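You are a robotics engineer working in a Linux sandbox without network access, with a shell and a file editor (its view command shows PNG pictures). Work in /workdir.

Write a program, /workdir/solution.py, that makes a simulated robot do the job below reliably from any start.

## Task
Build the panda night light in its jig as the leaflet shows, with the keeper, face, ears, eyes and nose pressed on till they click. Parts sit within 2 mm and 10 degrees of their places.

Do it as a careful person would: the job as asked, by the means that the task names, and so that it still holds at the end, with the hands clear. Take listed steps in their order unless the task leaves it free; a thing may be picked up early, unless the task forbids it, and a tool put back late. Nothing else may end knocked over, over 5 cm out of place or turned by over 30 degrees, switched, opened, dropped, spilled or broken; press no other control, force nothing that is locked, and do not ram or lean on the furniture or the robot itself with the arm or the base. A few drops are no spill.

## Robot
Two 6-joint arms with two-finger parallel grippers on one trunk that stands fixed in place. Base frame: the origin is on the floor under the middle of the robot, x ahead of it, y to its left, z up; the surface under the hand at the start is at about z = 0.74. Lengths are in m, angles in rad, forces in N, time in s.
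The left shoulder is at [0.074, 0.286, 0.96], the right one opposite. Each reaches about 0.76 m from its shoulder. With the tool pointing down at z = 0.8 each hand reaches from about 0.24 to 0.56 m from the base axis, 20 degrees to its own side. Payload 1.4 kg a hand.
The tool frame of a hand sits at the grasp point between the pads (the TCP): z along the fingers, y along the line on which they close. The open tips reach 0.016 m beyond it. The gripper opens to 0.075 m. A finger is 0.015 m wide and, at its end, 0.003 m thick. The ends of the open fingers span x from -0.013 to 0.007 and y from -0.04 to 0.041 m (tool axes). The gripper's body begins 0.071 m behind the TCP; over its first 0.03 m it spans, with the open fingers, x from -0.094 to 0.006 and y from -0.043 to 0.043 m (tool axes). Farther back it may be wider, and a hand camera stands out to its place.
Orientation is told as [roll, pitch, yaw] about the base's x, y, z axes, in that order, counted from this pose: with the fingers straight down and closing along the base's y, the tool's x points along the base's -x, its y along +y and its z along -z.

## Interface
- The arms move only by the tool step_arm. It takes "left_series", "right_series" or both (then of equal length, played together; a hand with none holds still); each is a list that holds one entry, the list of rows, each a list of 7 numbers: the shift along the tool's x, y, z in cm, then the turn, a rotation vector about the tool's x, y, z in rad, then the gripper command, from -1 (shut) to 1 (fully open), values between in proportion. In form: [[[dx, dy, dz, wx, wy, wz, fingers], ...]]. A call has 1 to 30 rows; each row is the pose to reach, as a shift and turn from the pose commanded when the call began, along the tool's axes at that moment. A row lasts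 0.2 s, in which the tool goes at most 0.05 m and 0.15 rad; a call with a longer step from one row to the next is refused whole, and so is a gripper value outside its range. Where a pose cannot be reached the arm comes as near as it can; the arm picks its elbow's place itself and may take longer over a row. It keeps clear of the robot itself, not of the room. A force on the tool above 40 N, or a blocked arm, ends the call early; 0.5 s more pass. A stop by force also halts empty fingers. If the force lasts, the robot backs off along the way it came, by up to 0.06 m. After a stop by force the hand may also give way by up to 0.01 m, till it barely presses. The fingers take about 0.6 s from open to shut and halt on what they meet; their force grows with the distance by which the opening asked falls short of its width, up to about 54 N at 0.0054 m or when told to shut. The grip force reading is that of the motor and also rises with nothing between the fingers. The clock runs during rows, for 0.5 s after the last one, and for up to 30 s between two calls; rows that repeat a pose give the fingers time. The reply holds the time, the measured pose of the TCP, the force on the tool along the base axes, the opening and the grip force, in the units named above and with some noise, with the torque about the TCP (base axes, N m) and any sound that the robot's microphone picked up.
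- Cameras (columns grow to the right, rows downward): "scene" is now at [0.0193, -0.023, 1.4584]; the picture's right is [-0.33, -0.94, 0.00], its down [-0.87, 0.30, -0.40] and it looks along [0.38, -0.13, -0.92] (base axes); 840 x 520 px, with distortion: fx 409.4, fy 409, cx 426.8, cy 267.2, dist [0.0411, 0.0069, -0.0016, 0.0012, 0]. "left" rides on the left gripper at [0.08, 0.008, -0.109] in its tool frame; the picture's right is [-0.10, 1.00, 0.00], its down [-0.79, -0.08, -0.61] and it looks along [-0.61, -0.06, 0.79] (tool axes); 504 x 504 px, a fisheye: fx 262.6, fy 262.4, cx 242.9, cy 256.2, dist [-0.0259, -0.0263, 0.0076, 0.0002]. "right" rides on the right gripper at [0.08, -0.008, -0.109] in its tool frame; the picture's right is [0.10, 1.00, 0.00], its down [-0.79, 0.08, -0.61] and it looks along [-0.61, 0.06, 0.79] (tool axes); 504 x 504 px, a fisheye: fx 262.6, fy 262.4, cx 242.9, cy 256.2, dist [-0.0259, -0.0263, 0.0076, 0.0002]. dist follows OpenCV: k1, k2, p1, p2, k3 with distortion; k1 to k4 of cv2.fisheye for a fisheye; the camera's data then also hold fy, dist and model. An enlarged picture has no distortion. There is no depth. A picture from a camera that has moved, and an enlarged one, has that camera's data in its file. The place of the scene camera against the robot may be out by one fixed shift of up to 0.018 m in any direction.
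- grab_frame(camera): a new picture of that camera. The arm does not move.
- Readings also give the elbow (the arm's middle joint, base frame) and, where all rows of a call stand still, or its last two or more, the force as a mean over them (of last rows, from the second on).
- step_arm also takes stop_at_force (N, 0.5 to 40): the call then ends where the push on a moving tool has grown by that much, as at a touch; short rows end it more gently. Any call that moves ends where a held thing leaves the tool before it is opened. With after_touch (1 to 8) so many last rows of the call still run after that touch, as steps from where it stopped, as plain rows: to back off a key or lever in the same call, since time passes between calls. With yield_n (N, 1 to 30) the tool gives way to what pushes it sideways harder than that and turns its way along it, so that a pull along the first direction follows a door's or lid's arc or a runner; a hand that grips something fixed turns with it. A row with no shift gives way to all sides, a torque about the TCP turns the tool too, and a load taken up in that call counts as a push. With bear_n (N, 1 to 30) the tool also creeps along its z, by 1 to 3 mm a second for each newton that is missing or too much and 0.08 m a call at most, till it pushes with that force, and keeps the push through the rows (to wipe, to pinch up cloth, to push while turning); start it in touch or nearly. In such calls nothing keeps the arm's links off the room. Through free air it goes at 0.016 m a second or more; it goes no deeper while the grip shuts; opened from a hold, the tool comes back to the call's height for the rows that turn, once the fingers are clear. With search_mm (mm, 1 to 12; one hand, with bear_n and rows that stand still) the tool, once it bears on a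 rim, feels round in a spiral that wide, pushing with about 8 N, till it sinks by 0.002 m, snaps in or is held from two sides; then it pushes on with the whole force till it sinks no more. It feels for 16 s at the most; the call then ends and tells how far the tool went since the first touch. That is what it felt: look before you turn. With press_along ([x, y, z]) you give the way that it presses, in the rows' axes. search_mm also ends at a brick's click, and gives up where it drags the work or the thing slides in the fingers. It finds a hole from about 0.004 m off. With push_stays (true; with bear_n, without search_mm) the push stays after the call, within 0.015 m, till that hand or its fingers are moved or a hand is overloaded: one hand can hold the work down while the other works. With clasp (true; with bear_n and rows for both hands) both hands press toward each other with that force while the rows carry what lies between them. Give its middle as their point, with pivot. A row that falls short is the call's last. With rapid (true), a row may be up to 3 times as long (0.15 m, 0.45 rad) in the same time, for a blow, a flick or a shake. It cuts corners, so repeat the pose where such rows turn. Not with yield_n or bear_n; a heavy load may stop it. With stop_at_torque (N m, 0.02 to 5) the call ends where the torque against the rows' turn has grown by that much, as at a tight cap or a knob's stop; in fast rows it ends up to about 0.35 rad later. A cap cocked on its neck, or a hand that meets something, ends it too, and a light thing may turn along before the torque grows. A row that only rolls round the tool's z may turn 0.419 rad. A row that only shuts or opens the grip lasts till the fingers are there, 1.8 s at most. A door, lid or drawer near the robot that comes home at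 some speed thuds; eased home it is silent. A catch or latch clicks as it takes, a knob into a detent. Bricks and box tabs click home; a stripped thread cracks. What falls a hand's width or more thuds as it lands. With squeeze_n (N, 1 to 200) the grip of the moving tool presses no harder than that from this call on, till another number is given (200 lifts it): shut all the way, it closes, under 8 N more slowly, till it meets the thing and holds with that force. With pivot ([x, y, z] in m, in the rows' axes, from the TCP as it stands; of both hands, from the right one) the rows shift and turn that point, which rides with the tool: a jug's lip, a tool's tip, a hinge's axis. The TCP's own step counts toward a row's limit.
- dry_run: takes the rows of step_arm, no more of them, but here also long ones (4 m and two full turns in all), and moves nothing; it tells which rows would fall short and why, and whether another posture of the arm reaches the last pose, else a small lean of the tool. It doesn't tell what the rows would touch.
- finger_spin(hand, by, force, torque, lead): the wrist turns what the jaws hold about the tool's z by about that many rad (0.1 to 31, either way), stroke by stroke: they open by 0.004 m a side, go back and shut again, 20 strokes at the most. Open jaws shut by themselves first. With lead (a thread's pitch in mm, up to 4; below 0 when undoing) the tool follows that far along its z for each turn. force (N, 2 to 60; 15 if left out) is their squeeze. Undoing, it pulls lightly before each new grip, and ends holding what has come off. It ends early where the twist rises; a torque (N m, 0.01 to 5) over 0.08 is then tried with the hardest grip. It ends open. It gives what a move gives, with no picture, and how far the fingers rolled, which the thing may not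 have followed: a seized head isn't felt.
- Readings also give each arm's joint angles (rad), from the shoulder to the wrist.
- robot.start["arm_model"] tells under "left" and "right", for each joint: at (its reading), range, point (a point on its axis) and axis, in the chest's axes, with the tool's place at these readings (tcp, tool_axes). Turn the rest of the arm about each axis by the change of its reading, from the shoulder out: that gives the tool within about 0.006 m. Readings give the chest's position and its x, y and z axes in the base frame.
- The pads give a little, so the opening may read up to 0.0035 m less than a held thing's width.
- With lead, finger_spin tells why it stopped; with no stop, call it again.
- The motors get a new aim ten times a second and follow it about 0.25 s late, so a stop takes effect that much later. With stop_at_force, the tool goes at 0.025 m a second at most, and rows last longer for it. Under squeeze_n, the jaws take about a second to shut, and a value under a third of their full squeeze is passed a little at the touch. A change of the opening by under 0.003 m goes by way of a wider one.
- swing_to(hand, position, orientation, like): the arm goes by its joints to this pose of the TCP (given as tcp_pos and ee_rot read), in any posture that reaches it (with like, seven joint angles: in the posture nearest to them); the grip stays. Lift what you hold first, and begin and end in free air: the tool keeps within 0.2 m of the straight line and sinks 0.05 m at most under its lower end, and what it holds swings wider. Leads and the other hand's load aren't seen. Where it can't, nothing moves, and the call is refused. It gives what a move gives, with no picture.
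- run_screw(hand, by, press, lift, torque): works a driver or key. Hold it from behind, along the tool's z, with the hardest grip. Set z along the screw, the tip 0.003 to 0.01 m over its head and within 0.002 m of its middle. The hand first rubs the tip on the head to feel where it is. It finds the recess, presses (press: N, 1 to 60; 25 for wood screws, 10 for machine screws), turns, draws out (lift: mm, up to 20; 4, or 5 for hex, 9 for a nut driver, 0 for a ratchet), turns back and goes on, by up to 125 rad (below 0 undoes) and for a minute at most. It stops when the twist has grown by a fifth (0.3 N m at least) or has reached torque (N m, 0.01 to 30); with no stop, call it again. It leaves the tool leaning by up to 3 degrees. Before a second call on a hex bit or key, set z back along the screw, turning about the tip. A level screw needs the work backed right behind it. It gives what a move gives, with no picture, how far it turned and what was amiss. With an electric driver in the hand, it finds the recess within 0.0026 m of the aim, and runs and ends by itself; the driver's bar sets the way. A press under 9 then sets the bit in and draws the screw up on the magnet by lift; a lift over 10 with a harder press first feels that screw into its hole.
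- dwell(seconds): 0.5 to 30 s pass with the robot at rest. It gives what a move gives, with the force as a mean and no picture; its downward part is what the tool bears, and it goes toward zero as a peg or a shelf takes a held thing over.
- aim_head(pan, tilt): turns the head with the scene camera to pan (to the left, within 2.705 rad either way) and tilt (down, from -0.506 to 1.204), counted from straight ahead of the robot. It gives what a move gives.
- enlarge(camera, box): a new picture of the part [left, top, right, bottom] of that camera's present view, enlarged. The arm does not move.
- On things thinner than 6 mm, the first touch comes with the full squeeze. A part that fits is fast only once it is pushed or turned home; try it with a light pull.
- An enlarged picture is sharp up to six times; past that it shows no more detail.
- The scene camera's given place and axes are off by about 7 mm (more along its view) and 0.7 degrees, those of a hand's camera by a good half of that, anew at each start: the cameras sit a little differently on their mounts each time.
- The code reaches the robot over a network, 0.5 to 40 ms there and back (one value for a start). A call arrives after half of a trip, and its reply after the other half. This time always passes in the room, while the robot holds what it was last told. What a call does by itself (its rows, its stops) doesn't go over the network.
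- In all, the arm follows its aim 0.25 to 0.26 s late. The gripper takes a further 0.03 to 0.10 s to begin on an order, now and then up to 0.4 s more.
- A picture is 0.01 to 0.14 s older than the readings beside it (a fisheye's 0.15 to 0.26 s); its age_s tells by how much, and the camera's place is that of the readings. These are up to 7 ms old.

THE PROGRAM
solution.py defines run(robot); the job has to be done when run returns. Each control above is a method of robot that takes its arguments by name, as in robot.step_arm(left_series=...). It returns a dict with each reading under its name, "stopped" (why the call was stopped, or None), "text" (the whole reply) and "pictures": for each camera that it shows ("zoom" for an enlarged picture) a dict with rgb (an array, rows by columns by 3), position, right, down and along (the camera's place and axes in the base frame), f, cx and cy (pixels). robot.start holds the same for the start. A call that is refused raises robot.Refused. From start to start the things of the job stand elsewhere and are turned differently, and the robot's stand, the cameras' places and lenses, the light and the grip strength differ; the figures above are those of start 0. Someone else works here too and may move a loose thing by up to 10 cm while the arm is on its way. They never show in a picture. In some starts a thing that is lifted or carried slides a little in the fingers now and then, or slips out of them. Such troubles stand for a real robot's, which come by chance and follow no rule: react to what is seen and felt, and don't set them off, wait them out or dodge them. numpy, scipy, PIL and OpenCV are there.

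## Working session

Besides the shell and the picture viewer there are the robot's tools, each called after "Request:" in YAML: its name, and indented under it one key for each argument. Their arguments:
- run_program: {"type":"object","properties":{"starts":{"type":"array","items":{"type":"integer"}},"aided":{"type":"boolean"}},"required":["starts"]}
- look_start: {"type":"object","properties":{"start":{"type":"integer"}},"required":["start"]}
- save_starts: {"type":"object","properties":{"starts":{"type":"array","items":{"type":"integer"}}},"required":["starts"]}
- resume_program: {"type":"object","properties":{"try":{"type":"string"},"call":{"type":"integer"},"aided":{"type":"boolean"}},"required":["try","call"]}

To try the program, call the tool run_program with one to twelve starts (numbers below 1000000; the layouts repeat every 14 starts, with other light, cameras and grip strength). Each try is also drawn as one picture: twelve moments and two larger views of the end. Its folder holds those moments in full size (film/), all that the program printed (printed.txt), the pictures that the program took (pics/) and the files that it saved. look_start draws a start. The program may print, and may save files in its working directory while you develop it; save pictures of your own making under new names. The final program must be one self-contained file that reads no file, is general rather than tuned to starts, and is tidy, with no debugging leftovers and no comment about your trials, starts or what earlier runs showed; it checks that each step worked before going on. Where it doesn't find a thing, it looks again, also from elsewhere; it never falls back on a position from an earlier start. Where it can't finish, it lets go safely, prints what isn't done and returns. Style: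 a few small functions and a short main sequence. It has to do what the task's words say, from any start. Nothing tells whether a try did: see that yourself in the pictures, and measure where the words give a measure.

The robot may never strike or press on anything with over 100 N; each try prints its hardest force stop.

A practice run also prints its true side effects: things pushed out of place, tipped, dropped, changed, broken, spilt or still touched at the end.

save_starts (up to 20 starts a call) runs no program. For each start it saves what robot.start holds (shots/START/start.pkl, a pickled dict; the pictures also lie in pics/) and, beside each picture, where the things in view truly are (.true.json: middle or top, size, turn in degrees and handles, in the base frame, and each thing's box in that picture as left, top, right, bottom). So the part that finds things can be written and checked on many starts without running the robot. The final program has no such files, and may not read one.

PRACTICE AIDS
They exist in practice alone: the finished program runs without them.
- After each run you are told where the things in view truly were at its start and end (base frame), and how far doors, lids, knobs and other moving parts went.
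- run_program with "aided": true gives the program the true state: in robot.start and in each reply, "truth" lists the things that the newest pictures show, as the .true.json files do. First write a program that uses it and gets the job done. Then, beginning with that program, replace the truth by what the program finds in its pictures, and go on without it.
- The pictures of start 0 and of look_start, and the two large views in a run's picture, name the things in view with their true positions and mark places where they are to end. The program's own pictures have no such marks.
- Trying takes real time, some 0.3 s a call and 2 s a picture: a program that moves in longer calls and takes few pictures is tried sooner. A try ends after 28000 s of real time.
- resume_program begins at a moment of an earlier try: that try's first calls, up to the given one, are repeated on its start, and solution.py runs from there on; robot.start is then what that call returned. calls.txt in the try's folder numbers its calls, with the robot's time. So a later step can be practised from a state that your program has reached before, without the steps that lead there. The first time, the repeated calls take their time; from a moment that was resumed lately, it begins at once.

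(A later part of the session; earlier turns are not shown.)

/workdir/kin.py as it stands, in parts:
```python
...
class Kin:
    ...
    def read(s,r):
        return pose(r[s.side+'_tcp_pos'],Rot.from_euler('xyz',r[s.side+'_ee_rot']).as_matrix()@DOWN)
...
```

```bash
cd /workdir && cat l2.sh lg.sh; for s in 57 69 54; do echo == $s; grep -E "TROUBLE|DONE|GAVE|force|text" runs/038_start$s/log.txt | cut -c1-140 | awk '!/heard: snap/' | head -60; done
```

```text
#!/bin/bash
# l2.sh RUN [drop]: one line per plan
./lg.sh $1 "${2:-^seen\|^  held\|^  gap\|^  sight}" | sed 's/ grip \[[^]]*\]//; s/^ pick \([0-9.]*\) \[\([^ ]* [^ ]* [^ ]*\)[^]]*\]/pick \1 [\2]/; s/^ sits \([0-9.]*\) \[\([^ ]* [^ ]* [^ ]*\)[^]]*\]/sits \1 [\2]/; s/\(press [0-9.]*\) z .*/\1/; s/text [0-9.]* heard: //; s/ shift \[0. 0. 0.\]//' | cut -c1-110 | tr '\n' ';' | sed 's/;PLAN/\nPLAN/g; s/lean //g; s/endtilt //g; s/; */;/g; s/;==/\n==/g'; echo
#!/bin/bash
# lg.sh RUN [pattern-to-drop]: short logs
for d in /workdir/runs/$1*; do echo "== $d"; grep -v '^  File\|^    [a-zA-Z~^]\|^     \|^cal \|^fingers\|^\[\|^jig\|^Traceback\|^<run' $d/log.txt | grep -v "${2:-@@@}" | sed 's/  */ /g; s/\[ /[/g; s/ \]/]/g; s/00000*[0-9]*//g; s/99999*[0-9]*//g' | cut -c1-150; done
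== 57
DONE blade 0 196.3
DONE blade 0 288.8
   text 560.4 stopped in row 6 (right hand): the force on the tool passed its limit at 40 N (the readings are from after the stop); the comm
DONE keeper 1 564.8
DONE circuit board 0 670.7
DONE face 1 741.9
DONE ear 1 844.9
DONE ear 1 1021.0
DONE eye 1 1150.6
DONE eye 1 1317.0
DONE nose 1 1708.8
== 69
DONE blade 0 228.1
DONE blade 0 335.9
DONE keeper 1 519.4
DONE circuit board 0 626.1
TROUBLE the face is not where it was
DONE face 1 801.7
DONE ear 1 921.2
TROUBLE the ear does not go in
DONE ear 1 1587.6
DONE eye 1 1860.2
   text 2026.1 heard: pop
DONE eye 1 2061.9
DONE nose 1 2172.0
   text 2210.6 stopped in row 4 (left hand): the arm was blocked (hand on something outside); the commanded pose is now the measured one
   text 2259.5 stopped in row 4 (right hand): the arm was blocked (hand on something outside); the commanded pose is now the measured one
   text 2336.7 heard: pop
   text 2336.7 stopped in row 4 (right hand): the arm was blocked (hand on something outside); the commanded pose is now the measured one
   text 2373.3 stopped in row 4 (left hand): the arm was blocked (hand on something outside); the commanded pose is now the measured one
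== 54
DONE blade 0 238.8
DONE blade 0 357.3
DONE keeper 1 538.9
DONE circuit board 0 633.5
DONE face 1 778.5
   text 949.3 stopped in row 11 (left hand): the arm was blocked (hand on something outside); the commanded pose is now the measured one
DONE ear 1 922.9
DONE ear 1 1098.7
DONE eye 1 1245.7
TROUBLE the fingers do not get round the eye
TROUBLE the eye does not go in
TROUBLE the eye does not go in
DONE eye 1 2278.6
DONE nose 1 2579.3
```

```bash
cd /workdir && cat src/f_plan.py
```

```text
# ---------------------------------------------------------------- planning

Move = namedtuple("Move", "cost arm part hand width end way")


def headroom(arm, q, gap):
    """How far (mm) a hand is reckoned to be from the shoulder plate and its upper arm; the robot keeps it off them."""
    balls = limb_at(arm, arm.chain.forward(q), gap)
    shoulder, elbow = arm.chain.point[1:3]
    out, way = carry(inv(arm.chain.moved(q, 2)), balls) - shoulder, unit(elbow - shoulder)
    upper = norm(out - np.maximum(out @ way, 0)[..., None] * way, axis=-1) / MM - UPPER_ARM
    return np.minimum(apart(PLATE, balls / MM), upper) - RADII


def pose_costs(bench, arm, poses, gaps, target, skip=None, wish=3, least=-0.75):
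    """How ill each pose of the hand suits: limits of the arm, things in the way, lean, and a poor view."""
    shape, T = poses.shape[:-2], poses.reshape(-1, 4, 4)
    gaps, target = np.broadcast_to(gaps, shape).ravel(), np.broadcast_to(target, (*shape, 3)).reshape(-1, 3)
    lean = np.arccos(np.clip(-T[:, 2, 2], -1, 1))
    costs, i = np.full(len(T), np.inf), np.flatnonzero((lean < 56 * DEG) & (abs(T[:, 2, 1]) < 0.6))
    if len(i):
        (q, room), (above, more) = arm.joints(T[i]), arm.joints(lifted(T[i], 40 * MM))
        room = np.minimum(room, more)
        i, q, above, room = (a[room > 0.03] for a in (i, q, above, room))
    if len(i):
        wishes = np.maximum(wish, 3 + SLACK)
        clear = bench.clearance(limb_at(arm, T[i], gaps[i]), RADII, skip, wishes)
        clear = np.min([clear, headroom(arm, q, gaps[i]), headroom(arm, above, gaps[i])], 0)
        i, room, clear = (a[clear.min(1) > least] for a in (i, room, (clear / wishes).min(1)))
    if len(i):
        ray = carry(T[i], arm.mount[:3, 3]) - target[i]
        sight, line = unit(ray), target[i, None] + ray[:, None] * np.geomspace(0.08, 0.9, 12)[:, None]
        hidden = 1 - np.maximum(bench.clearance(line, 0, skip, wish / 2).min(1) / (wish / 2), -1.5)
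        costs[i] = ((np.maximum(0.25 - room, 0) / 0.1) ** 2 + (2.5 - 2.5 * clear) ** 2 + (lean[i] / 0.5) ** 2
                    + 5 * hidden + (np.maximum(0.6 - sight[:, 2], 0) / 0.3) ** 2)
    return costs.reshape(shape)


def stances(away, rolls=(-20, 0, 20)):
    """Poses of a hand that points at the origin from some way off."""
    yaw, pitch, roll = grid(span(179, 15), np.arange(-30, 46, 7.5), rolls).T * DEG
    return turn(Z, yaw) @ turn(-Y, pitch) @ turn(X, roll) @ pose(R=DOWN) @ pose((0, 0, -away))


def cheapest(costs, what):
    if np.isinf(np.min(costs)):
        raise Trouble("no way to " + what)
    return np.unravel_index(np.argmin(costs), np.shape(costs))


def vantage(bench, arms, point, away, seen=(), slant=48, ahead=8):
    """An arm and a pose of its hand to see a point slantwise, from a side it was not yet seen from."""
    T = pose(point) @ stances(away) @ spot(-ahead, 0, 0)
    sight = unit(carry(T, arms[0].mount[:3, 3]) - point)
    taste = ((np.arccos(sight[:, 2]) - slant * DEG) / (12 * DEG)) ** 2
    for eye in seen:
        taste += 12 * np.exp(-(norm(sight - unit(eye - point), axis=1) / 0.55) ** 2)
    a, i = cheapest([pose_costs(bench, arm, T, 0.075, point, point, 14, 2) + taste for arm in arms], "look there")
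    return arms[a], T[i]


def outlooks(bench, arm):
    """Joint angles, with the hand all over the board, at which its camera sees the jig."""
    places = carry(bench.jig, grid((-140, -40, 60), span(200, 100), [65]) * MM)
    T = (pose(places)[:, None] @ stances(0)).reshape(-1, 4, 4)
    jig = carry(inv(T @ arm.mount), bench.jig[:3, 3])
    T = T[(unit(jig)[:, 2] > 0.8) & (unit(jig)[:, 1] < 0.12) & (abs(norm(jig, axis=1) - 0.22) < 0.07)]
    return arm.joints(T[pose_costs(bench, arm, T, 0.075, carry(bench.jig, Z * 0.02), wish=20) < 3])[0]


def hold_costs(bench, arms, kind, grips, poses, play, skip, least=-0.75):
    """The cost of each grip (last axis) on a part in each pose, for each arm (first axis)."""
    middles = carry(poses, kind.shape.middle)[:, None] + Z * 2 * MM
    hands = poses[:, None] @ grips["hand"]
    costs = [pose_costs(bench, arm, hands, grips["width"] + play, middles, skip, least=least) for arm in arms]
    return np.array(costs) + (0.5 / grips["hold"]) ** 4


def free_places(bench, kind, skip):
    """A few places well inside the mat, with the most room round them."""
    points = carry(bench.jig, grid(np.arange(-100, 35, 10), span(185, 10), [MAT]) * MM)
    local = carry(inv(bench.jig), points) / MM
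    others = FITTINGS[1:] + bench.others(skip) + [bench.plate]
    room, places = np.min([beside(p, local) - (p[5] - MAT) / 3 for p in others], 0), []
    while not places or len(places) < 4 and room.max() > kind.shape.radius / MM:
        places.append(points[room.argmax()])
        room[norm(points - places[-1], axis=1) < 0.05] = -np.inf
    return places


def resting(bench, kind, place, tilts):
    """Poses of a part that touches the mat at a place: for each tilt, each way round and each half turn."""
    level = [pose(-place) @ bench.dropped(kind.shape, pose(place - carry(R, kind.shape.middle) * [1, 1, 0]) @ R)
             for R in tilts]
    halves = kind.spins[::max(1, len(kind.spins) // 2)]
    return pose(place) @ turn(Z, np.arange(0, 360, 24) * DEG)[:, None] @ np.array(level)[:, None, None] @ halves


def plan_drop(bench, arm):
    """Where to lay down what a hand holds."""
    kind, held = arm.load
    tilts = [pose(R=(arm.tool() @ held)[:3, :3]), *kind.tilts]
    ends = np.reshape([resting(bench, kind, place, tilts) for place in free_places(bench, kind, None)], (-1, 4, 4))
    costs = pose_costs(bench, arm, ends @ inv(held), arm.gap + 5 * MM, ends[:, :3, 3] + Z * 0.01) - 3 * ends[:, 2, 2]
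    return ends[cheapest(costs, f"lay the {kind.name} down")]


def plan_regrasps(bench, arms, kind, T, value):
    """Poses on the mat where a part can be let go, what each grip costs there, and the cost from there on.
    `value` is what each grip costs at the seat."""
    skip, upright = carry(T, kind.shape.middle), kind.tilts[:, 2, 2]
    use = np.flatnonzero(upright > min(T[2, 2], upright[0]) - 0.2)
    ends = np.array([resting(bench, kind, place, kind.tilts[use]) for place in free_places(bench, kind, skip)])
    costs = np.concatenate([hold_costs(bench, arms, kind, kind.grips, at.reshape(-1, 4, 4), 5 * MM, skip)
                            for at in ends], 1)
    for _ in range(3):
        onward = (costs + value[:, None]).min((0, 2)).reshape(ends.shape[:4]).min(3, keepdims=True)
        onward = np.broadcast_to(onward[:, np.searchsorted(use, kind.falls[use])], ends.shape[:4]).reshape(-1, 1) + 7
        value = np.minimum(value, (costs + onward).min(1))
    return ends.reshape(-1, 4, 4), costs, onward


def best_move(arms, grips, parts, take, ends, put, way):
    costs = take.min(1) + put.min(1)
    a, g = np.unravel_index(costs.argmin(), costs.shape)
    part, end = parts[take[a, :, g].argmin()], ends[put[a, :, g].argmin()]
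    return Move(costs[a, g], arms[a], part, part @ grips["hand"][g], grips["width"][g], end, way)


def plan_move(bench, arms, kind, T, seat, failed=()):
    """The next move of a part: straight to its seat if one grip suits both ends; else to a place on the mat
    where it lies more nearly upright or more freely."""
    skip, parts, ends = carry(T, kind.shape.middle), T @ kind.spins, seat @ kind.spins

    def taking(grips, play=6 * MM, least=-0.75):
        costs = hold_costs(bench, arms, kind, grips, parts, play, skip, least)
        for hand in failed:
            costs += 8 * np.exp(-4 * norm((parts[:, None] @ grips["hand"] - hand)[..., :3, :3], axis=(2, 3)) ** 2)
        return costs

    take, put = taking(kind.grips), hold_costs(bench, arms, kind, kind.grips, ends, 4 * MM, skip, 0.5)
    put[..., ~kind.seatable] = np.inf
    if kind is BLADES:  # let go in its slot, a blade drops the rest of the way
        put = np.minimum(put, 6 + hold_costs(bench, arms, kind, kind.grips, pose(Z * 0.011) @ ends, 4 * MM, skip, 0.5))
    moves = [best_move(arms, kind.grips, parts, take, ends, put, "seat")]
    if moves[0].cost > 14:
        places, costs, onward = plan_regrasps(bench, arms, kind, T, put.min(1))
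        moves.append(best_move(arms, kind.grips, parts, take, places, costs + onward, "mat"))
        if take.min() > 4:
            take, places = taking(kind.rough), pose(Z * 5 * MM) @ places
            if take.min() > 20:  # there is no room to spare, so the fingers may graze what stands round
                take = taking(kind.rough, 4 * MM, -3.5)
            few = np.argsort(take.min((0, 1)))[:40]
            drop = hold_costs(bench, arms, kind, kind.rough[few], places, 5 * MM, skip) + onward + 4
            moves.append(best_move(arms, kind.rough[few], parts, take[..., few], places, drop, "out"))
    return moves[cheapest([move.cost for move in moves], f"take the {kind.name}")[0]]


def plan_press(bench, arms, kind, seat):
    """An arm, a pose of its hand and the gap of its fingers for pressing a part home with the fingertips.
    An ear's tab has nothing under it, so there the second fingertip holds the face down."""
    top = carry(seat, Z * kind.shape.corners[:, 2].max())
    hands, gap = pose(top) @ stances(0.016), 0
    if kind is EARS:
        face = carry(bench.jig @ FACE_SEAT, Z * FACE_SOLID[:, 2].max())
        y = unit(top - face)
        x = unit(np.cross(Z, y))
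        bridge, gap = pose((top + face) / 2, np.c_[x, y, np.cross(x, y)]), norm(top - face) - 2.4 * MM
        hands = np.concatenate([bridge @ turn(Z, a) @ turn(Y, span(45, 5) * DEG) @ spot(0, 0, -16) for a in (0, np.pi)])
    hands = hands @ pose(X * np.clip(hands[:, 2, :1] * 30, -4, 5) * MM)  # a leaning tip touches with its corner
    a, i = cheapest([pose_costs(bench, arm, lifted(hands, 4 * MM), gap, top + Z * 2 * MM) for arm in arms],
                    f"press the {kind.name} home")
    return arms[a], hands[i], gap


def route(bench, arm, q, opening):
    """Waypoints to joint angles that keep the hand, and what it holds, clear of things."""
    ends, ways = (arm.tool(arm.aim), arm.tool(q)), []
    kind, held = arm.load or (None, np.eye(4))
    middle, radius = (kind.shape.middle, kind.shape.radius) if kind else (np.zeros(3), 0)
    top = max(T[2, 3] for T in ends)
    for lift in (0, 0.015, 0.03, 0.045, 0.06, 0.08, 0.12, 0.17):
        raised = [arm.joints(pose(Z * min(lift + top - T[2, 3], 2 * lift)) @ T)[0] for T in ends]
        way = np.linspace(*raised, 25)
        T = arm.tool(way)
        balls = np.concatenate([limb_at(arm, T, opening), carry(T @ held, middle)[:, None]], 1)
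        far = np.minimum(*(norm((balls - end)[..., :2], axis=-1) for end in balls[[0, -1]]))
        wish = np.minimum(22, 6 + 600 * far)
        lacks = (wish - bench.clearance(balls - Z * SAG, np.r_[RADII + SLACK, radius / MM], most=22),
                 wish[:, :-1] * 0.7 - headroom(arm, way, opening))
        lack = norm([max(each.max(), 0) for each in lacks])
        ways.append((lack + 15 * lift, raised + [q]))
        if not lack:
            break
    return min(ways, key=lambda way: way[0])[1]
```

```bash
cd /workdir && ./l2.sh 038_start69 | cut -c1-900 | tail -14; ./l2.sh 038_start54 | cut -c1-1100 | tail -14
```

```text
PLAN keeper 13.8 right seat [29.64 30.] 0.017 0 t 349.4;pick 1.0 [0.14 -3.6 0.25] 0.029;left [0.24 0.58 0.12];snap;press 10.0;PECK 0 depth 7.6 11.1;DONE keeper 1 519.4;inspect circuit board 1.05 [-72.88 130.36 -12.93] tilt 1
PLAN circuit board 6.9 right seat [37.58 37.5] 0.0131 0 t 525.7;pick 0.92 [-0.42 0.26 0.26] 0.0201;left [0.08 -0.38 -0.42];press 7.0;PECK 0 depth 5.2 7.0;press 7.5;PECK 1 depth 5.2 7.1;sits 1.01 [0.28 -0.27 0.75];DONE circuit board 0 626.1;inspect face 1.0 [21.84 -88.96 -20.53] tilt 0
PLAN face 30.2 right mat [37.45 37.5] 0.06 0 t 644.5;pick 0.15 [5.18 -3.42 6.29] 0.0635;TROUBLE the face is not where it was;inspect face 1.0 [4.96 -125.26 -20.33] tilt 0
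PLAN face 27.5 right out [22.52 22.5] 0.066 0 t 683.1;pick 0.98 [0.05 -1.62 -0.41] 0.073;left [1.35 0.31 0.78];inspect face 1.01 [1.46 -97.09 -19.34] tilt 0
PLAN face 12.6 right seat [30.09 30.] 0.06 0 t 739.9;pick 1.05 [-0.74 -3.63 -0.79] 0.0635;left [-1.03 -0.55 1.56];snap;press 10.0;PECK 0 depth 3.8 8.2;DONE face 1 801.7;inspect ear 0.91 [-134.23 23.89 -14.06] tilt 0
PLAN ear 33.1 right seat [44.99 45.] 0.022 0 t 807.7;pick 0.96 [-0.81 0.29 0.39] 0.038;left [0.09 -0.84 -1.06];PECK 0 depth 4.4 4.4 shift [-0.09 -0.08 0.03];sits 0.85 [0.56 -0.14 0.27];thumb left [0.4 -0.51 -0.76] [-0.77 -3.21 -0.66 0.67 0.85 -4.05];snap;press 10;DONE ear 1 921.2;inspect eye 0.81 [-43.25 -267.12 -26.9] tilt 44;inspect ear 0.85 [22.03 -261.82 -21.6] tilt 180
PLAN ear 61.1 right mat [30.05 52.5] 0.022 97 t 978.4;pick 0.89 [-3.03 -4.37 0.24] 0.0255;left [0.39 -0.59 0.23];inspect ear 0.78 [-105.22 38.68 -9.1] tilt 90
PLAN ear 38.9 left mat [22.57 34.5] 0.022 33 t 1074.7;pick 0.86 [-1.31 0.56 -0.] 0.031;left [-0.39 -0.16 0.63];inspect ear 0.99 [-98.55 36.8 -14.23] tilt 33
PLAN ear 29.4 left seat [11.82 45.] 0.022 0 t 1154.0;pick 0.79 [-0.22 2.09 -0.1] 0.031;left [0.03 0.29 -0.19];PECK 0 depth -0.8 -0.8 shift [-0.12 0.17 0.05];PECK 1 depth -0.9 -0.9 shift [-0.91 1.83 -0.14];PECK 2 depth -1.0 -1.0 shift [-1.38 2.79 -0.02];PECK 3 depth -0.4 -0.4 shift [-1.83 2.63 0.];PECK 4 depth -0.6 -0.6 shift [-1.4 4.08 -0.3];PECK 5 depth -0.6 -0.6 shift [-1.32 3.86 -0.05];PECK 6 depth -0.3 -0.3 shift [-2.44 2.62 -0.04];PECK 7 depth -0.3 -0.3 shift [-3.43 3.39 -0.03];PECK 8 depth -0.4 -0.4 shift [-2.83 2.59 -0.3];PECK 9 depth -7.7 -7.7 shift [-2.99 3.15 -0.07];PECK 10 depth -0.7 -0.7 shift [-2.21 2.46 -0.07];PECK 11 depth -7.7 -7.7 shift [-2.82 1.75 -0.06];PECK 12 depth -0.2 -0.2 shift [-3.21 2.6 -0.06];PECK 13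 depth -0.1 -0.1 shift [-3.19 1.48 -0.08];TROUBLE the ear does not go in;sits 0.06 [-2.77 -1.57 -1.24];inspect ear 0.77 [-101.01 35.78 -14.44] tilt 33
PLAN ear 33.6 left seat [15.03 45.] 0.022 0 t 1486.8;pick 0.8 [-0.69 0.69 -0.35] 0.027;left [0.81 0.23 -0.09];PECK 0 depth 3.4 3.4 shift [0.42 -0.53 -0.17];sits 0.99 [0.3 0.59 0.81];thumb right [0.36 0.46 -0.81] [-4.13 0.78 0.2 -0.09 0.41 -2.29];snap;press 10;DONE ear 1 1587.6;inspect eye 0.95 [86.31 34.67 -26.38] tilt 0
PLAN eye 45.8 left out [41.66 41.8] 0.0175 0 t 1639.8;pick 0.87 [-0.33 -1.5 -1.25] 0.021;left [1.39 -0.38 3.82];inspect eye 0.88 [-96.55 39.77 -14.89] tilt 44
PLAN eye 11.7 right seat [11.68 37.5] 0.016 0 t 1631.7;pick 1.05 [-1.78 -4.12 -0.62] 0.0195;left [0.13 -2.01 -0.69];press 6.0;PECK 0 depth 2.9 5.7 shift [0.03 0.01 -0.35];press 6.5;PECK 1 depth 0.3 2.9 shift [-1.41 0.23 -3.15];press 7.0;PECK 2 depth 0.3 2.8 shift [-2.51 0.34 -3.18];sits 1.09 [0.54 0.19 0.51];thumb left [0.24 -0.24 -0.94] [-2.74 0.72 0.34 0.91 0.37 5.21];snap;press 10;DONE eye 1 1860.2;inspect eye 0.67 [-43.44 -267.27 -26.76] tilt 44;inspect eye 1.06 [-41.77 -266.9 -26.3] tilt 44
PLAN eye 11.5 right seat [11.81 37.5] 0.016 0 t 1926.2;pick 0.98 [-6.26 -0.75 0.41] 0.0195;left [0.12 -0.99 -1.38];press 6.0;PECK 0 depth 2.7 5.3 shift [-0. 0.01 0.15];pop;sits 1.03 [-0.13 0.6 0.45];thumb right [0.33 0.09 -0.94] [2.85 -0.93 0.8 0.18 -0.11 3.11];snap;press 10;DONE eye 1 2061.9;inspect nose 0.75 [-156.59 -19.28 -26.21] tilt 0
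PLAN nose 8.0 right seat [29.9 30.] 0.012 0 t 2068.0;pick 0.83 [0.17 -2.34 0.96] 0.024;slide [2.05 1.6 2.57];left [-0.04 -0.52 1.06];snap;PECK 0 depth 5.7 5.7 shift [-0.34 -0.13 0.18];DONE nose 1 2172.0;thumb left [0.35 -0.47 -0.81] [-5.44 2.05 -1.45 0.38 1.73 4.01];press 10;press 14;press 18;press 22;text 2210.6 stopped in row 4 (left hand): the arm was blocked (hand on something outside);the commanded pose;press 25;thumb right [0.36 0.46 -0.81] [-1.53 1.65 0.55 0.29 -0.14 2.41];press 10;press 14;press 18;press 22;text 2259.5 stopped in row 4 (right hand): the arm was blocked (hand on something outside);the commanded pos;press 25;thumb left [0.24 -0.24 -0.94] [-2.61 -0.21 0.29 0.78 0.22 4.22];snap;press 10;thumb right [0.33 0.09 -0.94] [1.7 -0.84 0.7 0.36 0.2 4.01];press 10;press 14;press 18;press 22;pop;text 2336.7 stopped in row 4 (right hand): the arm was blocked (hand on something o
PLAN keeper 13.3 left mat [7.43 22.5] 0.017 30 t 374.1;pick 1.02 [-5.93 3.28 0.49] 0.026;left [-0.18 -0.67 1.33];inspect keeper 1.01 [-100.06 19.41 -18.9] tilt 0
PLAN keeper 3.9 right seat [22.57 22.5] 0.017 0 t 364.8;pick 1.04 [-0.8 -2.37 2.51] 0.024;left [-0.61 0.95 0.67];snap;press 10.0;PECK 0 depth 6.8 10.3;DONE keeper 1 538.9;inspect circuit board 1.05 [-73.47 130.2 -14.43] tilt 0
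PLAN circuit board 4.2 right seat [29.92 30.] 0.0131 0 t 545.0;pick 0.94 [3.84 1.18 4.43] 0.0181;left [0.53 0.22 0.16];press 7.0;PECK 0 depth 5.5 7.0;sits 1.03 [0.22 -0.22 0.32];DONE circuit board 0 633.5;inspect face 1.0 [22.3 -186.21 -20.16] tilt 1
PLAN face 12.8 right mat [14.5 15.] 0.06 0 t 650.0;pick 0.96 [0.1 -1.01 0.61] 0.067;left [-0.82 -1.04 -1.58];inspect face 1.01 [-96.13 24.73 -19.02] tilt 0
PLAN face 3.0 right seat [29.89 30.] 0.06 0 t 711.4;pick 1.03 [-2.67 -2.02 1.35] 0.069;left [-0.24 0.04 0.62];snap;PECK 0 depth 5.0 5.0;DONE face 1 778.5;inspect ear 0.9 [-67.03 70.27 -14.33] tilt 0
PLAN ear 20.5 right seat [37.37 37.5] 0.022 0 t 784.4;pick 0.79 [0.8 3.55 1.17] 0.038;left [0.17 0.36 0.75];PECK 0 depth 4.1 4.1 shift [0.29 0.34 -0.19];sits 0.97 [-0.36 0.59 -0.38];thumb left [0.46 -0.55 -0.7] [-3.01 1.9 -0. 0.33 0.21 2.19];snap;text 949.3 stopped in row 11 (left hand): the arm was blocked (hand on something outside);the commanded pose;press 10;DONE ear 1 922.9;inspect ear 0.86 [-87.02 -164.05 -14.14] tilt 0
PLAN ear 21.4 right seat [37.39 37.5] 0.022 0 t 963.4;pick 0.77 [-0.4 -1.9 0.1] 0.028;left [1.03 -0.21 0.64];PECK 0 depth 4.3 4.3 shift [-0.24 0.11 0.11];sits 0.98 [0.65 0.1 0.33];thumb right [0.35 0.46 -0.81] [-0.48 2.81 0.77 -0.16 0.23 1.66];snap;press 10;DONE ear 1 1098.7;inspect eye 1.07 [-159.81 -133.49 -26.4] tilt 0
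PLAN eye 8.5 right seat [29.97 30.] 0.016 0 t 1111.2;pick 1.09 [-4.09 0.23 0.18] 0.032;slide [-2.56 -0.32 -1.1];left [0.66 -0.06 0.95];press 6.0;PECK 0 depth 5.4 7.4 shift [-0.01 -0.01 -0.23];sits 1.04 [0.51 0.47 0.6];thumb right [0.33 0.09 -0.94] [0.56 -1.83 1.24 0.36 0.52 4.14];snap;press 10;DONE eye 1 1245.7;inspect eye 0.91 [-54.04 -21.97 -14.28] tilt 0
PLAN eye 12.4 right seat [29.84 30.] 0.016 0 t 1262.6;pick 0.9 [0.53 -2.89 0.36] 0.0195;left [3.72 0. 6.46];TROUBLE the fingers do not get round the eye;sits 0.0 [-1.71 -3.31 -2.06];inspect eye 0.91 [-54.73 -21.83 -14.39] tilt 0
PLAN eye 15.4 right mat [14.96 15.] 0.016 0 t 1330.8;pick 1.01 [0.57 -4.11 0.13] 0.021;left [0.11 -0.47 -0.3];inspect eye 0.97 [-100.37 43.08 -14.19] tilt 0
PLAN eye 6.4 right seat [29.97 30.] 0.016 0 t 1404.9;pick 1.04 [2.4 -1.64 0.4] 0.032;left [0.08 -0.6 -0.84];press 6.0;PECK 0 depth 2.2 4.1 shift [0.06 -0.04 -1.08];press 6.5;PECK 1 depth 0.9 3.0 shift [0.04 -0.37 -2.63];press 7.0;PECK 2 depth 0.8 3.1 shift [0.12 -0.24 -2.54];press 7.5;PECK 3 depth 0.7 3.2 shift [0.11 -0.22 -2.43];press 8.0;PECK 4 depth 0.9 3.7 shift [-0.18 -0.25 -2.38];press 8.5;PECK 5 depth 1.1 3.9 shift [0.04 -0.54 -2.22];press 9.0;PECK 6 depth 1.1 4.1 shift [-0.06 -0.82 -2.16];press 9.5;PECK 7 depth 1.3 4.0 shift [-0.19 -1.05 -2.13];press 10.0;PECK 8 depth 0.7 3.7 shift [-0.3 -1.4 -2.05];press 10.5;PECK 9 depth 0.7 3.8 shift [-0.56 -1.44 -2.04];press 11.0;PECK 10 depth 0.8 4.0 shift [-0.56 -1.49 -1.82];press 11.5;PECK 11 depth 0.9 3.9 shift [-0.68 -1.4 -1.96];press 12.0;PECK 12 depth 0.6 4.3 shift [-0.78 -1.59 -1.92];press 12.5;PECK 13 depth 0.4 4.2 shift [-0.96 -1.87 -1.88];TROUBLE the eye does not go in;sits 0.01 [-2.21 -2.96 -1.7];inspect eye 0.81 [-101.49 41.75 -14.47] tilt 44
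PLAN eye 5.6 right seat [13.96 30.] 0.016 0 t 1774.1;pick 1.03 [1.16 -1.14 -0.04] 0.023;left [0.54 0.35 -0.46];press 6.0;PECK 0 depth 2.5 4.7 shift [0.06 -0.04 -0.97];press 6.5;PECK 1 depth 1.2 3.0 shift [-0.18 -0.34 -2.67];press 7.0;PECK 2 depth 1.0 3.2 shift [-0.16 -0.4 -2.56];press 7.5;PECK 3 depth 1.2 3.2 shift [-0.45 -0.39 -2.47];press 8.0;PECK 4 depth 0.8 3.4 shift [-0.63 -0.56 -2.45];press 8.5;PECK 5 depth 0.9 3.9 shift [-0.71 -0.82 -2.24];press 9.0;PECK 6 depth 1.0 3.9 shift [-0.72 -1.04 -2.24];press 9.5;PECK 7 depth 1.5 4.0 shift [-0.79 -1.23 -2.18];press 10.0;PECK 8 depth -0.0 3.6 shift [-0.74 -1.47 -2.14];press 10.5;PECK 9 depth 0.4 3.7 shift [-1.01 -1.48 -2.05];press 11.0;PECK 10 depth 0.3 3.9 shift [-1.29 -1.64 -2.02];press 11.5;PECK 11 depth 0.3 3.9 shift [-1.44 -1.82 -2.];press 12.0;PECK 12 depth 0.9 4.6 shift [-1.57 -1.98 -1.96];press 12.5;PECK 13 depth 0.8 5.0 shift [-1.31 -1.96 -1.83];TROUBLE the eye does not go in;sits 0.01 [-0.28 -3.29 -1.7];inspect eye 0.9 [17.75 -129.61 -14.62] tilt 0
PLAN eye 6.4 right seat [30.18 30.] 0.016 0 t 2149.8;pick 1.03 [0.36 0.29 0.01] 0.032;left [0.3 -0.22 -0.32];press 6.0;PECK 0 depth 3.5 5.1 shift [0.02 -0.01 -0.42];sits 1.05 [0.19 0.76 0.29];thumb right [0.33 0.09 -0.94] [0.31 -1.43 0.82 -0.04 0.08 -3.46];snap;DONE eye 1 2278.6;inspect nose 0.76 [97.58 -11.96 -26.37] tilt 0
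PLAN nose 22.3 right seat [45.03 45.] 0.012 0 t 2292.3;pick 0.64 [-1.05 1.94 0.74] 0.028;left [-0.99 0.3 -0.68];press 6.0;PECK 0 depth 3.8 5.8 shift [-3.01 -0.79 0.72];press 6.5;PECK 1 depth 2.7 4.6 shift [-2.25 -0.82 -0.53];press 7.0;PECK 2 depth 2.7 4.8 shift [-2.19 -1.2 -0.58];press 7.5;PECK 3 depth 2.5 4.7 shift [-2.28 -1.41 -0.64];press 8.0;PECK 4 depth 2.8 4.9 shift [-2.54 -1.55 -0.65];press 8.5;PECK 5 depth 3.0 4.9 shift [-2.23 -1.48 -0.56];press 9.0;PECK 6 depth 2.8 5.4 shift [-2.2 -2.27 -0.52];press 9.5;PECK 7 depth 2.9 5.5 shift [-3.16 -2.59 -0.54];press 10.0;PECK 8 depth 0.3 2.9 shift [-2.34 -2.33 -0.68];press 10.5;PECK 9 depth 3.9 6.8 shift [-3.01 -0.79 0.72];press 11.0;PECK 10 depth 2.6 5.7 shift [-3.57 -1.04 -0.53];sits 0.83 [0.06 0.99 0.41];thumb right [0.33 0.09 -0.94] [1.86 -1.1 0.61 -0.08 0.35 0.4];snap;DONE nose 1 2579.3;
```

```bash
cd /workdir && sed -n '/DONE blade 0 288/,/DONE keeper/p' runs/038_start57/log.txt | cut -c1-220; cat src/b_shape.py | sed -n 95,204p
```

```text
DONE blade 0 288.8
seen white[26, -182]4000 pink[-158, 14]131 black[49, 140]189 black[78, -48]221 black[-121, -186]416 black[-57, -135]420 orange[84, 53]445 green[-72, 129]2186
inspect keeper 1.08 [ 73.67  54.11 -24.03] tilt 90
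PLAN keeper 24.1 left mat lean [22.59 22.5 ] grip [ 7.45 -0.   10.74] 0.0258 endtilt 90 t 312.8
  pick 0.75 [-0.13  2.    1.56  0.19  1.46  0.11] 0.0348
  left [ 0.62 -0.2  -0.13]
  gap 0.0255 0.0258 41.6
inspect keeper 1.1 [-101.24   45.44  -11.62] tilt 90
PLAN keeper 14.3 right mat lean [30.14 30.  ] grip [-6.11  0.   15.95] 0.0258 endtilt 30 t 301.5
  pick 1.07 [-1.03 -2.45  0.61 -2.15  0.49 -1.74] 0.0328
  left [-0.29 -0.05  0.09]
  gap 0.0249 0.0258 40.7
inspect keeper 1.03 [-103.06   44.21  -19.94] tilt 0
PLAN keeper 3.7 right seat lean [14.81 15.  ] grip [ 3.53  0.   18.7 ] 0.017 endtilt 0 t 481.8
  pick 0.93 [-1.81 -0.78 -0.22  1.01 -0.59  0.69] 0.022000000000000002
  left [-0.21  0.19  0.02]
  gap 0.0164 0.017 38.8
  held 0.81 [-0.59 -0.09 -0.34  0.15 -0.24  0.04]
  sight [0.5  0.72] seat [-2.44  1.28  1.36 -0.14  0.48  1.36] part [ 3.29 -0.9  16.04  0.51 -0.89 -1.43]
   text 560.4 heard: snap
   text 560.4 stopped in row 6 (right hand): the force on the tool passed its limit at 40 N (the readings are from after the stop); the commanded pose is now the me
  press 10.0 z 784.1 [0.6, -0.1, 3.7]
  PECK 0 depth 1.9 9.5 shift [0. 0. 0.]
DONE keeper 1 564.8
WALL = np.stack([egg(a, b, (0, z)) for a, b in ((30.1, 38.1), (27.15, 35.3)) for z in (0, 14.5)], 1)[::4]
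HOLLOW_JIG = Shape([block(42, 52, -19.8, 0), egg(29, 37, (0, 0), (0, 2.8)), *SHELL_SOLIDS[1:],
                    *np.concatenate([WALL, np.roll(WALL, 1, 0)], 1)], step=20 * MM)
HOLDERS = Shape([block(11.4, 31.5, -20, -2.4, 10, 115), block(12, 75, -20, -13, -57, -135)], step=4 * MM)
LEAFLET = Shape([carry(turn(Y, 30 * DEG), block(1, 210, 0, 308, x=1))], step=4 * MM, crease=180)
HAND = Shape([block(57, 70, -250, 22, x=-43)], step=100 * MM)
SHOULDERS = Shape([block(108, 450, -30, 6)], step=100 * MM)
BLADE = Shape([np.r_[block(5, 2.9, 0, 8.1), rect(4.3, 2.2, 8.8)], block(3.15, 0.75, -18.3, 0)])
KEEPER = Shape([block(8.3, 12.65, 0.2, 11.85)], [rect(5.4, 9.95, 0.2)[::-1]])
CIRCUIT = Shape([egg(21.9, 30, (0, 0), (0, 1.56)), lathe((6.56, 1.56), (6.56, 10.2), (5.4, 11.4))],
                [disc(2.5, 1.56, y=22 * s) for s in BOTH])
FACE_SEAT = spot(0, 0, 14.5)
FACE_SOLID = egg(30, 38, (0, 0), (0, 11.15), (1.3, 14.24), (3.33, 15.93))
FACE_MARKS = ([disc(2.8, 15.93, 5.05, 14.9 * s) for s in BOTH] + [disc(2.8, 15.93, -10.9)]
              + [disc(3.6, 16, -9.9, 23 * s) for s in BOTH])
FACE = Shape([FACE_SOLID], FACE_MARKS, step=MM)
HEAD = Shape([np.r_[SHELL_SOLIDS[0], carry(FACE_SEAT, FACE_SOLID)], *SHELL_SOLIDS[1:]],
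             [*SHELL_MARKS[1:3], *(carry(FACE_SEAT, mark) for mark in FACE_MARKS)])
EAR = button(10.9, 10.9, 1.85, 2.25)
EYE = button(7.95, 7.9, 1.6, 2.1, rings=(3.48, 1.58))
NOSE = button(6, 7.9, 1.83, 1.8)
GRIP = [("hand", float, (4, 4)), ("width", float), ("hold", float)]


def lowest(hands):
    """The height of the fingertips' lowest corner; one more point gives their sloping backs some room."""
    corners = [[x, 0, z] for z, *ends, _ in FINGER[:5] for x in ends] + [[-37, 0, -10]]
    return carry(hands, np.array(corners) * MM)[..., 2].min(-1)


def grips_on(band, azimuth, width, half, roll=0):
    """The ways to grip a part across a band of its height: the hand's pose, the width, and how much pad touches.
    Where the sides are round (half is 0), only a line touches; it must be well inside the pad."""
    pitch, x, z = grid(span(179, 7.5) * DEG, np.array([-4, -1, 2]) * MM, np.array([8, 10.5, 13, 15]) * MM).T
    middle = spot(0, 0, np.mean(band)) @ turn(Z, azimuth * DEG)
    hands = middle @ turn(X, roll * DEG) @ turn(Y, pitch) @ pose(R=DOWN) @ pose(-np.c_[x, 0 * x, z])
    steep = hands[(abs(pitch) < 50 * DEG) & (abs(pitch) > 20 * DEG) & ((z == z.min()) | (z == z.max()))]
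    hands = np.r_[hands, pose(np.outer((band[0] + 0.8) * MM - lowest(steep), Z)) @ steep]
    patch = grid(np.linspace(-1, 1, 5) * (half or 2), (-width / 2, width / 2), np.linspace(-0.5, 0.5, 12) * np.ptp(band))
    px, _, pz = np.moveaxis(carry(inv(hands) @ middle, patch * MM), -1, 0) / MM
    lines = ((pz < 15.5) & (px < 5) & (px > np.interp(pz, (0, 13, 16), (-19, -8, -5)))).reshape(-1, 5, 2, 12).mean(3)
    holds = (lines.mean(1) if half else lines.min(1)).min(1)
    return np.array([(hand, width * MM, hold) for hand, hold in zip(hands, holds) if hold > 0.3], GRIP)


class Kind:
    """A kind of part: its looks, the ways it can lie and be held, and how it goes in (mm, degrees, N).
    Let go in one of the `tipping` tilts, it falls into the rest of the given number.
    Only grips up to `widest` leave the fingers room at its seat; `skews` are rough grips, to get it out of a corner."""

    def __init__(self, name, shape, paint, area, sides, band, spins, rests, entry, push, snaps,
                 tipping=(), widest=75, skews=()):
        self.name, self.shape, self.paint, self.area = name, shape, paint, area
        self.entry, self.push, self.snaps, self.round = entry * MM, push, snaps, spins > 2
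        self.spins = turn(Z, np.arange(spins) * 2 * np.pi / spins)
        self.tilts = pose(R=rot(np.array([*rests, *(tilt for tilt, _ in tipping)]) * DEG))
        self.rests = self.tilts[:len(rests)]
        self.ups = np.vstack([Z, *(self.rests[:, None] @ self.spins)[..., 2, :3]])
        self.falls = np.array([*range(len(rests)), *(rest for _, rest in tipping)])
        self.grips, self.rough = (np.concatenate([grips_on(band, *side) for side in kind])
                                  for kind in (sides, [*sides, *skews]))
        self.seatable = (lowest(self.grips["hand"]) > (band[0] + 0.6) * MM) & (self.grips["width"] <= widest * MM)

    def slope(self, T):
        """How far a pose is tilted out of the nearest rest, and the pose in that rest."""
        up = T[:3, :3] @ self.ups[np.argmax(self.ups @ T[2, :3])]
        tilt, middle = np.arccos(min(up[2], 1)), pose(carry(T, self.shape.middle))
        return tilt, middle @ turn(unit(np.cross(up, Z) + 1e-12), tilt) @ inv(middle) @ T

    def lies(self):
        """Orientations to try on a picture: each rest, level or leaning, turned all round."""
        if self.round:
            tilts = [*self.rests[2:], *turn(Y, np.array([18, 55, 70, 125]) * DEG)]
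            return [*self.rests[:2], *(turn(Z, a * DEG) @ R for R in tilts for a in range(0, 360, 24))]
        leans = [np.eye(4), *(turn(axis, 23 * DEG) for axis in (X, -X, Y, -Y))]
        rests = [np.eye(4), *(R for R in self.rests if R[2, 2] < 0.9)]
        return [turn(Z, a * DEG) @ lean @ R for R in rests for lean in leans for a in range(0, 360, 20)]


def button_kind(name, shape, paint, area, r, side, tilts, push):
    """A round part on a peg; it rests upright, upside down, on its side and in the given tilts."""
    return Kind(name, shape, paint, area, [(0, 2 * r, 0)], (0, side), 24, [(0, a, 0) for a in (0, 180, 90, *tilts)],
                entry=6, push=push, snaps=True, tipping=[((0, 97.5, 0), 2)],
                skews=[(0, 2 * r + 1.5, 0, roll) for roll in (-20, 20)])


BLADES = Kind("blade", BLADE, "gold", 120, [(0, 5.8, 5), (90, 10, 3)], (0, 8), 2,
              [(90, 0, 0), (0, 90, 0)], entry=18.3, push=8, snaps=False)
KEEPERS = Kind("keeper", KEEPER, "orange", 520, [(0, 25.8, 8), (90, 17, 7)], (0, 11.8), 2,
               [(0, 0, 0), (0, 90, 0), (90, 0, 0), (180, 0, 0)], entry=8.8, push=10, snaps=True,
               tipping=[((0, 30, 0), 0), ((30, 0, 0), 0), ((0, 105, 0), 1)], widest=20,
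               skews=[(90 + a, 22, 0) for a in (-22, 22)] + [(a, 29, 0) for a in (-22, 22)]
               + [(0, 28, 8, roll) for roll in (-20, 20)])
CIRCUITS = Kind("circuit board", CIRCUIT, "green", 2000, [(a, 13.1, 0) for a in range(0, 180, 15)], (4, 10.2), 2,
                [(0, 0, 0)], entry=5.3, push=7, snaps=False)
FACES = Kind("face", FACE, "white", 4000, [(90, 60, 0), (270, 60, 0)], (0, 11.2), 1,
             [(0, 0, 0)], entry=5, push=10, snaps=True,
             skews=[(side + a, width, 0, roll) for side in (90, 270) for roll in (-10, 0, 10)
                    for a, width in ((-30, 66), (-15, 62), (0, 60), (15, 62), (30, 66))])
EARS = button_kind("ear", EAR, "black", 420, 11, 8.7, [33], push=0)
EYES = button_kind("eye", EYE, "black", 240, 8, 5.8, [44], push=6)
NOSES = button_kind("nose", NOSE, "pink", 160, 6, 6.1, [], push=6)

# The leaflet's steps, with each part's place in the jig's frame: x toward the ears, origin under the shell.
STEPS = [(BLADES, spot(0, 6.35, 2.8)), (BLADES, spot(0, -6.35, 2.8)), (KEEPERS, spot(0, 0, 2.8)),
         (CIRCUITS, spot(0, 0, 15.5)), (FACES, FACE_SEAT),
         (EARS, spot(33.3, 34.5, 14.4)), (EARS, spot(33.3, -34.5, 14.4)),
         (EYES, spot(5.05, 14.9, 30.4)), (EYES, spot(5.05, -14.9, 30.4)), (NOSES, spot(-10.9, 0, 30.4))]
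```

```bash
cd /workdir && sed -n 70,94p src/b_shape.py; ls runs/038_start67 | head -60 | tr '\n' ' '; tail -12 runs/038_start69/log.txt | cut -c1-170
```

```text
        return i[self.marked[i] | ~(self.buried[i] | self.hides(eye, self.points[i]))]


def button(r, h, inset, bevel, rings=()):
    body, peg = lathe((r, 0), (r, h - bevel), (r - inset, h)), lathe((2.6, 0), (2.6, -5.2), (1.8, -6))
    return Shape([body, peg], [disc(ring, h) for ring in rings], crease=30)


def fingers(gap, sections):
    """Both fingers, from sections (z, front x, back x, thickness); each stretch is one solid."""
    rings = [[[front, 0, z], [front, thick, z], [back, 0, z]] for z, front, back, thick in sections]
    solids = [np.vstack(rings[:5])] + [np.vstack(pair) for pair in zip(rings[4:], rings[5:])]
    return Shape([(s * MM + Y * gap / 2) * [1, side, 1] for s in solids for side in (1, -1)], crease=180)


FINGER = [(16, 4, -5, 2.3), (15, 5.4, -6.5, 2.4), (13, 5.7, -8.3, 2.8), (0, 6.5, -19, 4.7), (-12, 6.5, -27, 6.4),
          (-62, 7, -90, 25)]
BOTH = (1, -1)
SHELL_SOLIDS = [egg(30.1, 38.1, (2, 0), (0, 2), (0, 14.5))] + [
    np.r_[lathe((8, 7.6), (8, 14.4), x=33.3, y=34.5 * s), lathe((6, 7.6), (6, 14.4), x=19, y=23 * s)] for s in BOTH]
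SHELL_MARKS = ([egg(27.15, 35.3, (0, 14.5))] + [disc(3.06, 14.4, 33.3, 34.5 * s) for s in BOTH]
               + [rect(3.38, 0.95, 2.8, y=6.35 * s) for s in BOTH])
SHELL = Shape(SHELL_SOLIDS, SHELL_MARKS)
JIG = Shape(SHELL_SOLIDS + [block(42, 52, -19.8, 0)] + [block(6, 17, 0, 6.2, x=36.4 * s) for s in BOTH]
            + [block(15, 6, 0, 6.2, y=44.35 * s) for s in BOTH], SHELL_MARKS, step=MM)
calls.txt film film.png log.txt pics printed.txt solution.py state0.pkl state1.pkl state2.pkl state3.pkl state4.pkl tap.pkl v001_fingers.jpg v001_fingers.pkl v002_fingers.jpg v002_fingers.pkl v003_inspect.jpg v003_inspect.pkl v004_pick.jpg v004_pick.pkl v005_sight.jpg v005_sight.pkl v006_sight.jpg v006_sight.pkl v007_sits.jpg v007_sits.pkl v008_inspect.jpg v008_inspect.pkl v009_pick.jpg v009_pick.pkl v010_sight.jpg v010_sight.pkl v011_sight.jpg v011_sight.pkl v012_sits.jpg v012_sits.pkl v013_inspect.jpg v013_inspect.pkl v014_pick.jpg v014_pick.pkl v015_inspect.jpg v015_inspect.pkl v016_pick.jpg v016_pick.pkl v017_sight.jpg v017_sight.pkl v018_sight.jpg v018_sight.pkl v019_sits.jpg v019_sits.pkl v020_thumb.jpg v020_thumb.pkl v021_inspect.jpg v021_inspect.pkl v022_pick.jpg v022_pick.pkl v023_sight.jpg v023_sight.pkl v024_sight.jpg   press 18 z 817.4 [-2.6, -2.3, 22.7]
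  press 22 z 811.4 [-4.6, -2.3, 26.1]
   text 2336.7 heard: pop
   text 2336.7 stopped in row 4 (right hand): the arm was blocked (hand on something outside); the commanded pose is now the measured one
  press 25 z 823.0 [-0.2, -1.4, 0.8]
  thumb left [ 0.24 -0.24 -0.94] [-1.99 -0.76  0.57  1.38 -0.59  2.47]
  press 10 z 821.3 [-0.9, 0.7, 13.9]
  press 14 z 820.1 [-4.0, 3.6, 17.7]
  press 18 z 818.1 [-4.5, 2.4, 23.9]
  press 22 z 811.5 [-2.6, 1.5, 26.0]
   text 2373.3 stopped in row 4 (left hand): the arm was blocked (hand on something outside); the commanded pose is now the measured one
  press 25 z 822.2 [-2.1, -0.3, 6.6]
```

```bash
cd /workdir && cat t42.py; cat tb.py; python3 t42.py 038_start69 eye nose 2>&1 | tail -32 | cut -c1-200; cat runs/038_start69/printed.txt | tail -30 | cut -c1-250
```

```text
import sys,numpy as np
from tb import taps
np.set_printoptions(precision=4,suppress=True)
last={}
for i,(name,a,r,truth,pt) in enumerate(taps(sys.argv[1]),1):
    if 'time' in r: t=r['time']
    for it in truth or []:
        if any(k in it['name'] for k in sys.argv[2:]):
            v=np.r_[it.get('centre') or it.get('top'), (it.get('tilt') or 0)/1000, (it.get('yaw') or 0)/1000]
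            if it['name'] not in last or abs(v-last[it['name']]).max()>.0012:
                print(i,t,it['name'],v*1000); last[it['name']]=v
import pickle,sys,collections
def taps(run):
    f=open(f'runs/{run}/tap.pkl','rb')
    while True:
        try: yield pickle.load(f)
        except EOFError: return
if __name__=='__main__':
  for run in sys.argv[1:]:
    t=0;c=None;acc=collections.Counter();n=collections.Counter(); cpu=0
    for name,a,r,truth,pt in taps(run):
        d=0 if c is None else pt-c; c=pt; cpu+=d; n[name]+=1
        if name=='step_arm': acc['rows']+=len([v for k,v in a.items() if 'series' in k][0][0])
        if 'time' in r: acc[name]+=r['time']-t; t=r['time']
    print(run,'t',t,'cpu %.0f'%cpu,dict(n),{k:round(v) for k,v in acc.items()})
746 2343.8 panda eye [ 539.   10.  804.    0. -108.]
746 2343.8 panda eye [ 540.  -20.  804.    0. -118.]
747 2344.6 panda eye [ 539.   10.  804.    0. -108.]
747 2344.6 panda eye [ 540.  -20.  804.    0. -118.]
748 2350.5 panda eye [ 539.   10.  804.    0. -108.]
748 2350.5 panda eye [ 540.  -20.  804.    0. -118.]
749 2354.3 panda eye [ 539.   10.  804.    0. -108.]
749 2354.3 panda eye [ 540.  -20.  804.    0. -118.]
750 2358.4 panda eye [ 539.   10.  804.    0. -108.]
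750 2358.4 panda eye [ 540.  -20.  804.    0. -118.]
751 2358.4 panda eye [ 539.   10.  804.    0. -108.]
751 2358.4 panda eye [ 540.  -20.  804.    0. -118.]
752 2364.4 panda eye [ 539.   10.  804.    0. -108.]
752 2364.4 panda eye [ 541.  -20.  804.    0. -118.]
753 2367.3 panda eye [ 540.   10.  804.    0. -108.]
753 2367.3 panda eye [ 542.  -20.  804.    0. -118.]
754 2368.8 panda eye [ 540.   10.  804.    0. -108.]
754 2368.8 panda eye [ 542.  -20.  804.    0. -118.]
755 2370.4 panda eye [ 540.   10.  804.    0. -108.]
755 2370.4 panda eye [ 542.  -20.  804.    0. -118.]
755 2370.4 pink panda nose [525.  -6. 804.   3. 124.]
756 2371.9 panda eye [ 540.   10.  804.    0. -108.]
756 2371.9 panda eye [ 542.  -20.  804.    0. -118.]
757 2373.3 panda eye [ 540.   10.  804.    0. -108.]
757 2373.3 panda eye [ 542.  -20.  804.    0. -118.]
757 2373.3 pink panda nose [525.  -6. 804.   1. 125.]
758 2375.0 panda eye [ 539.   11.  804.    0. -108.]
758 2375.0 panda eye [ 540.  -19.  804.    0. -118.]
759 2380.9 panda eye [ 539.   11.  804.    0. -108.]
759 2380.9 panda eye [ 540.  -19.  804.    0. -118.]
760 2381.7 panda eye [ 539.   11.  804.    0. -108.]
760 2381.7 panda eye [ 540.  -19.  804.    0. -118.]
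not in: []
```

```bash
cd /workdir && cat > t48.py <<'EOF'
import glob,re,collections
C=collections.defaultdict(list)
for f in sorted(glob.glob('runs/03[2-8]*/log.txt')):
    kind=None; cur=None
    L=open(f).read().split('\n')
    for i,l in enumerate(L):
        if l.startswith('PLAN'): kind=l.split()[1]
        if l.startswith('DONE nose'): kind='tighten'
        if l.startswith('  thumb'):
            seq=[]
            for m in L[i+1:]:
                if m.startswith('  press'): seq.append(m.split()[1]+'@'+m.split()[3][1:])
                elif m.startswith('   text'): seq.append('snap' if 'snap' in m else 'pop' if 'pop' in m else 'BLK')
                else: break
            C[kind].append((f[5:-8],' '.join(seq)))
for k,v in C.items():
    print(k,len(v), sum(bool(re.fullmatch(r'snap( 10@\S+)?',s)) for _,s in v))
    for f,s in v:
        if not re.fullmatch(r'snap( 10@\S+)?',s): print('   ',f,s)
EOF
python3 t48.py; grep -n "heard: pop" runs/03[2-8]*/log.txt
```

```text
ear 20 12
    032_start55 
    032_start55 
    032_start59 
    032_start59 
    032_start63 
    035_start42 
    037_start53 
    038_start54 snap BLK 10@17.4
eye 9 8
    032_start55 
nose 2 2
keeper 1 1
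tighten 5 1
    038_start69 10@11.8 14@10.7 18@09.7 22@02.8 BLK 25@12.4
    038_start69 10@11.2 14@10.2 18@09.2 22@01.8 BLK 25@13.9
    038_start69 10@21.6 14@20.3 18@17.4 22@11.4 pop BLK 25@23.0
    038_start69 10@21.3 14@20.1 18@18.1 22@11.5 BLK 25@22.2
runs/032_start42/log.txt:202:   text 1674.6 heard: pop
runs/035_start42/log.txt:93:   text 1480.0 heard: pop
runs/035_start42/log.txt:94:   text 1481.1 heard: pop
runs/038_start51/log.txt:178:   text 1199.7 heard: pop
runs/038_start69/log.txt:271:   text 2026.1 heard: pop
runs/038_start69/log.txt:315:   text 2336.7 heard: pop
```

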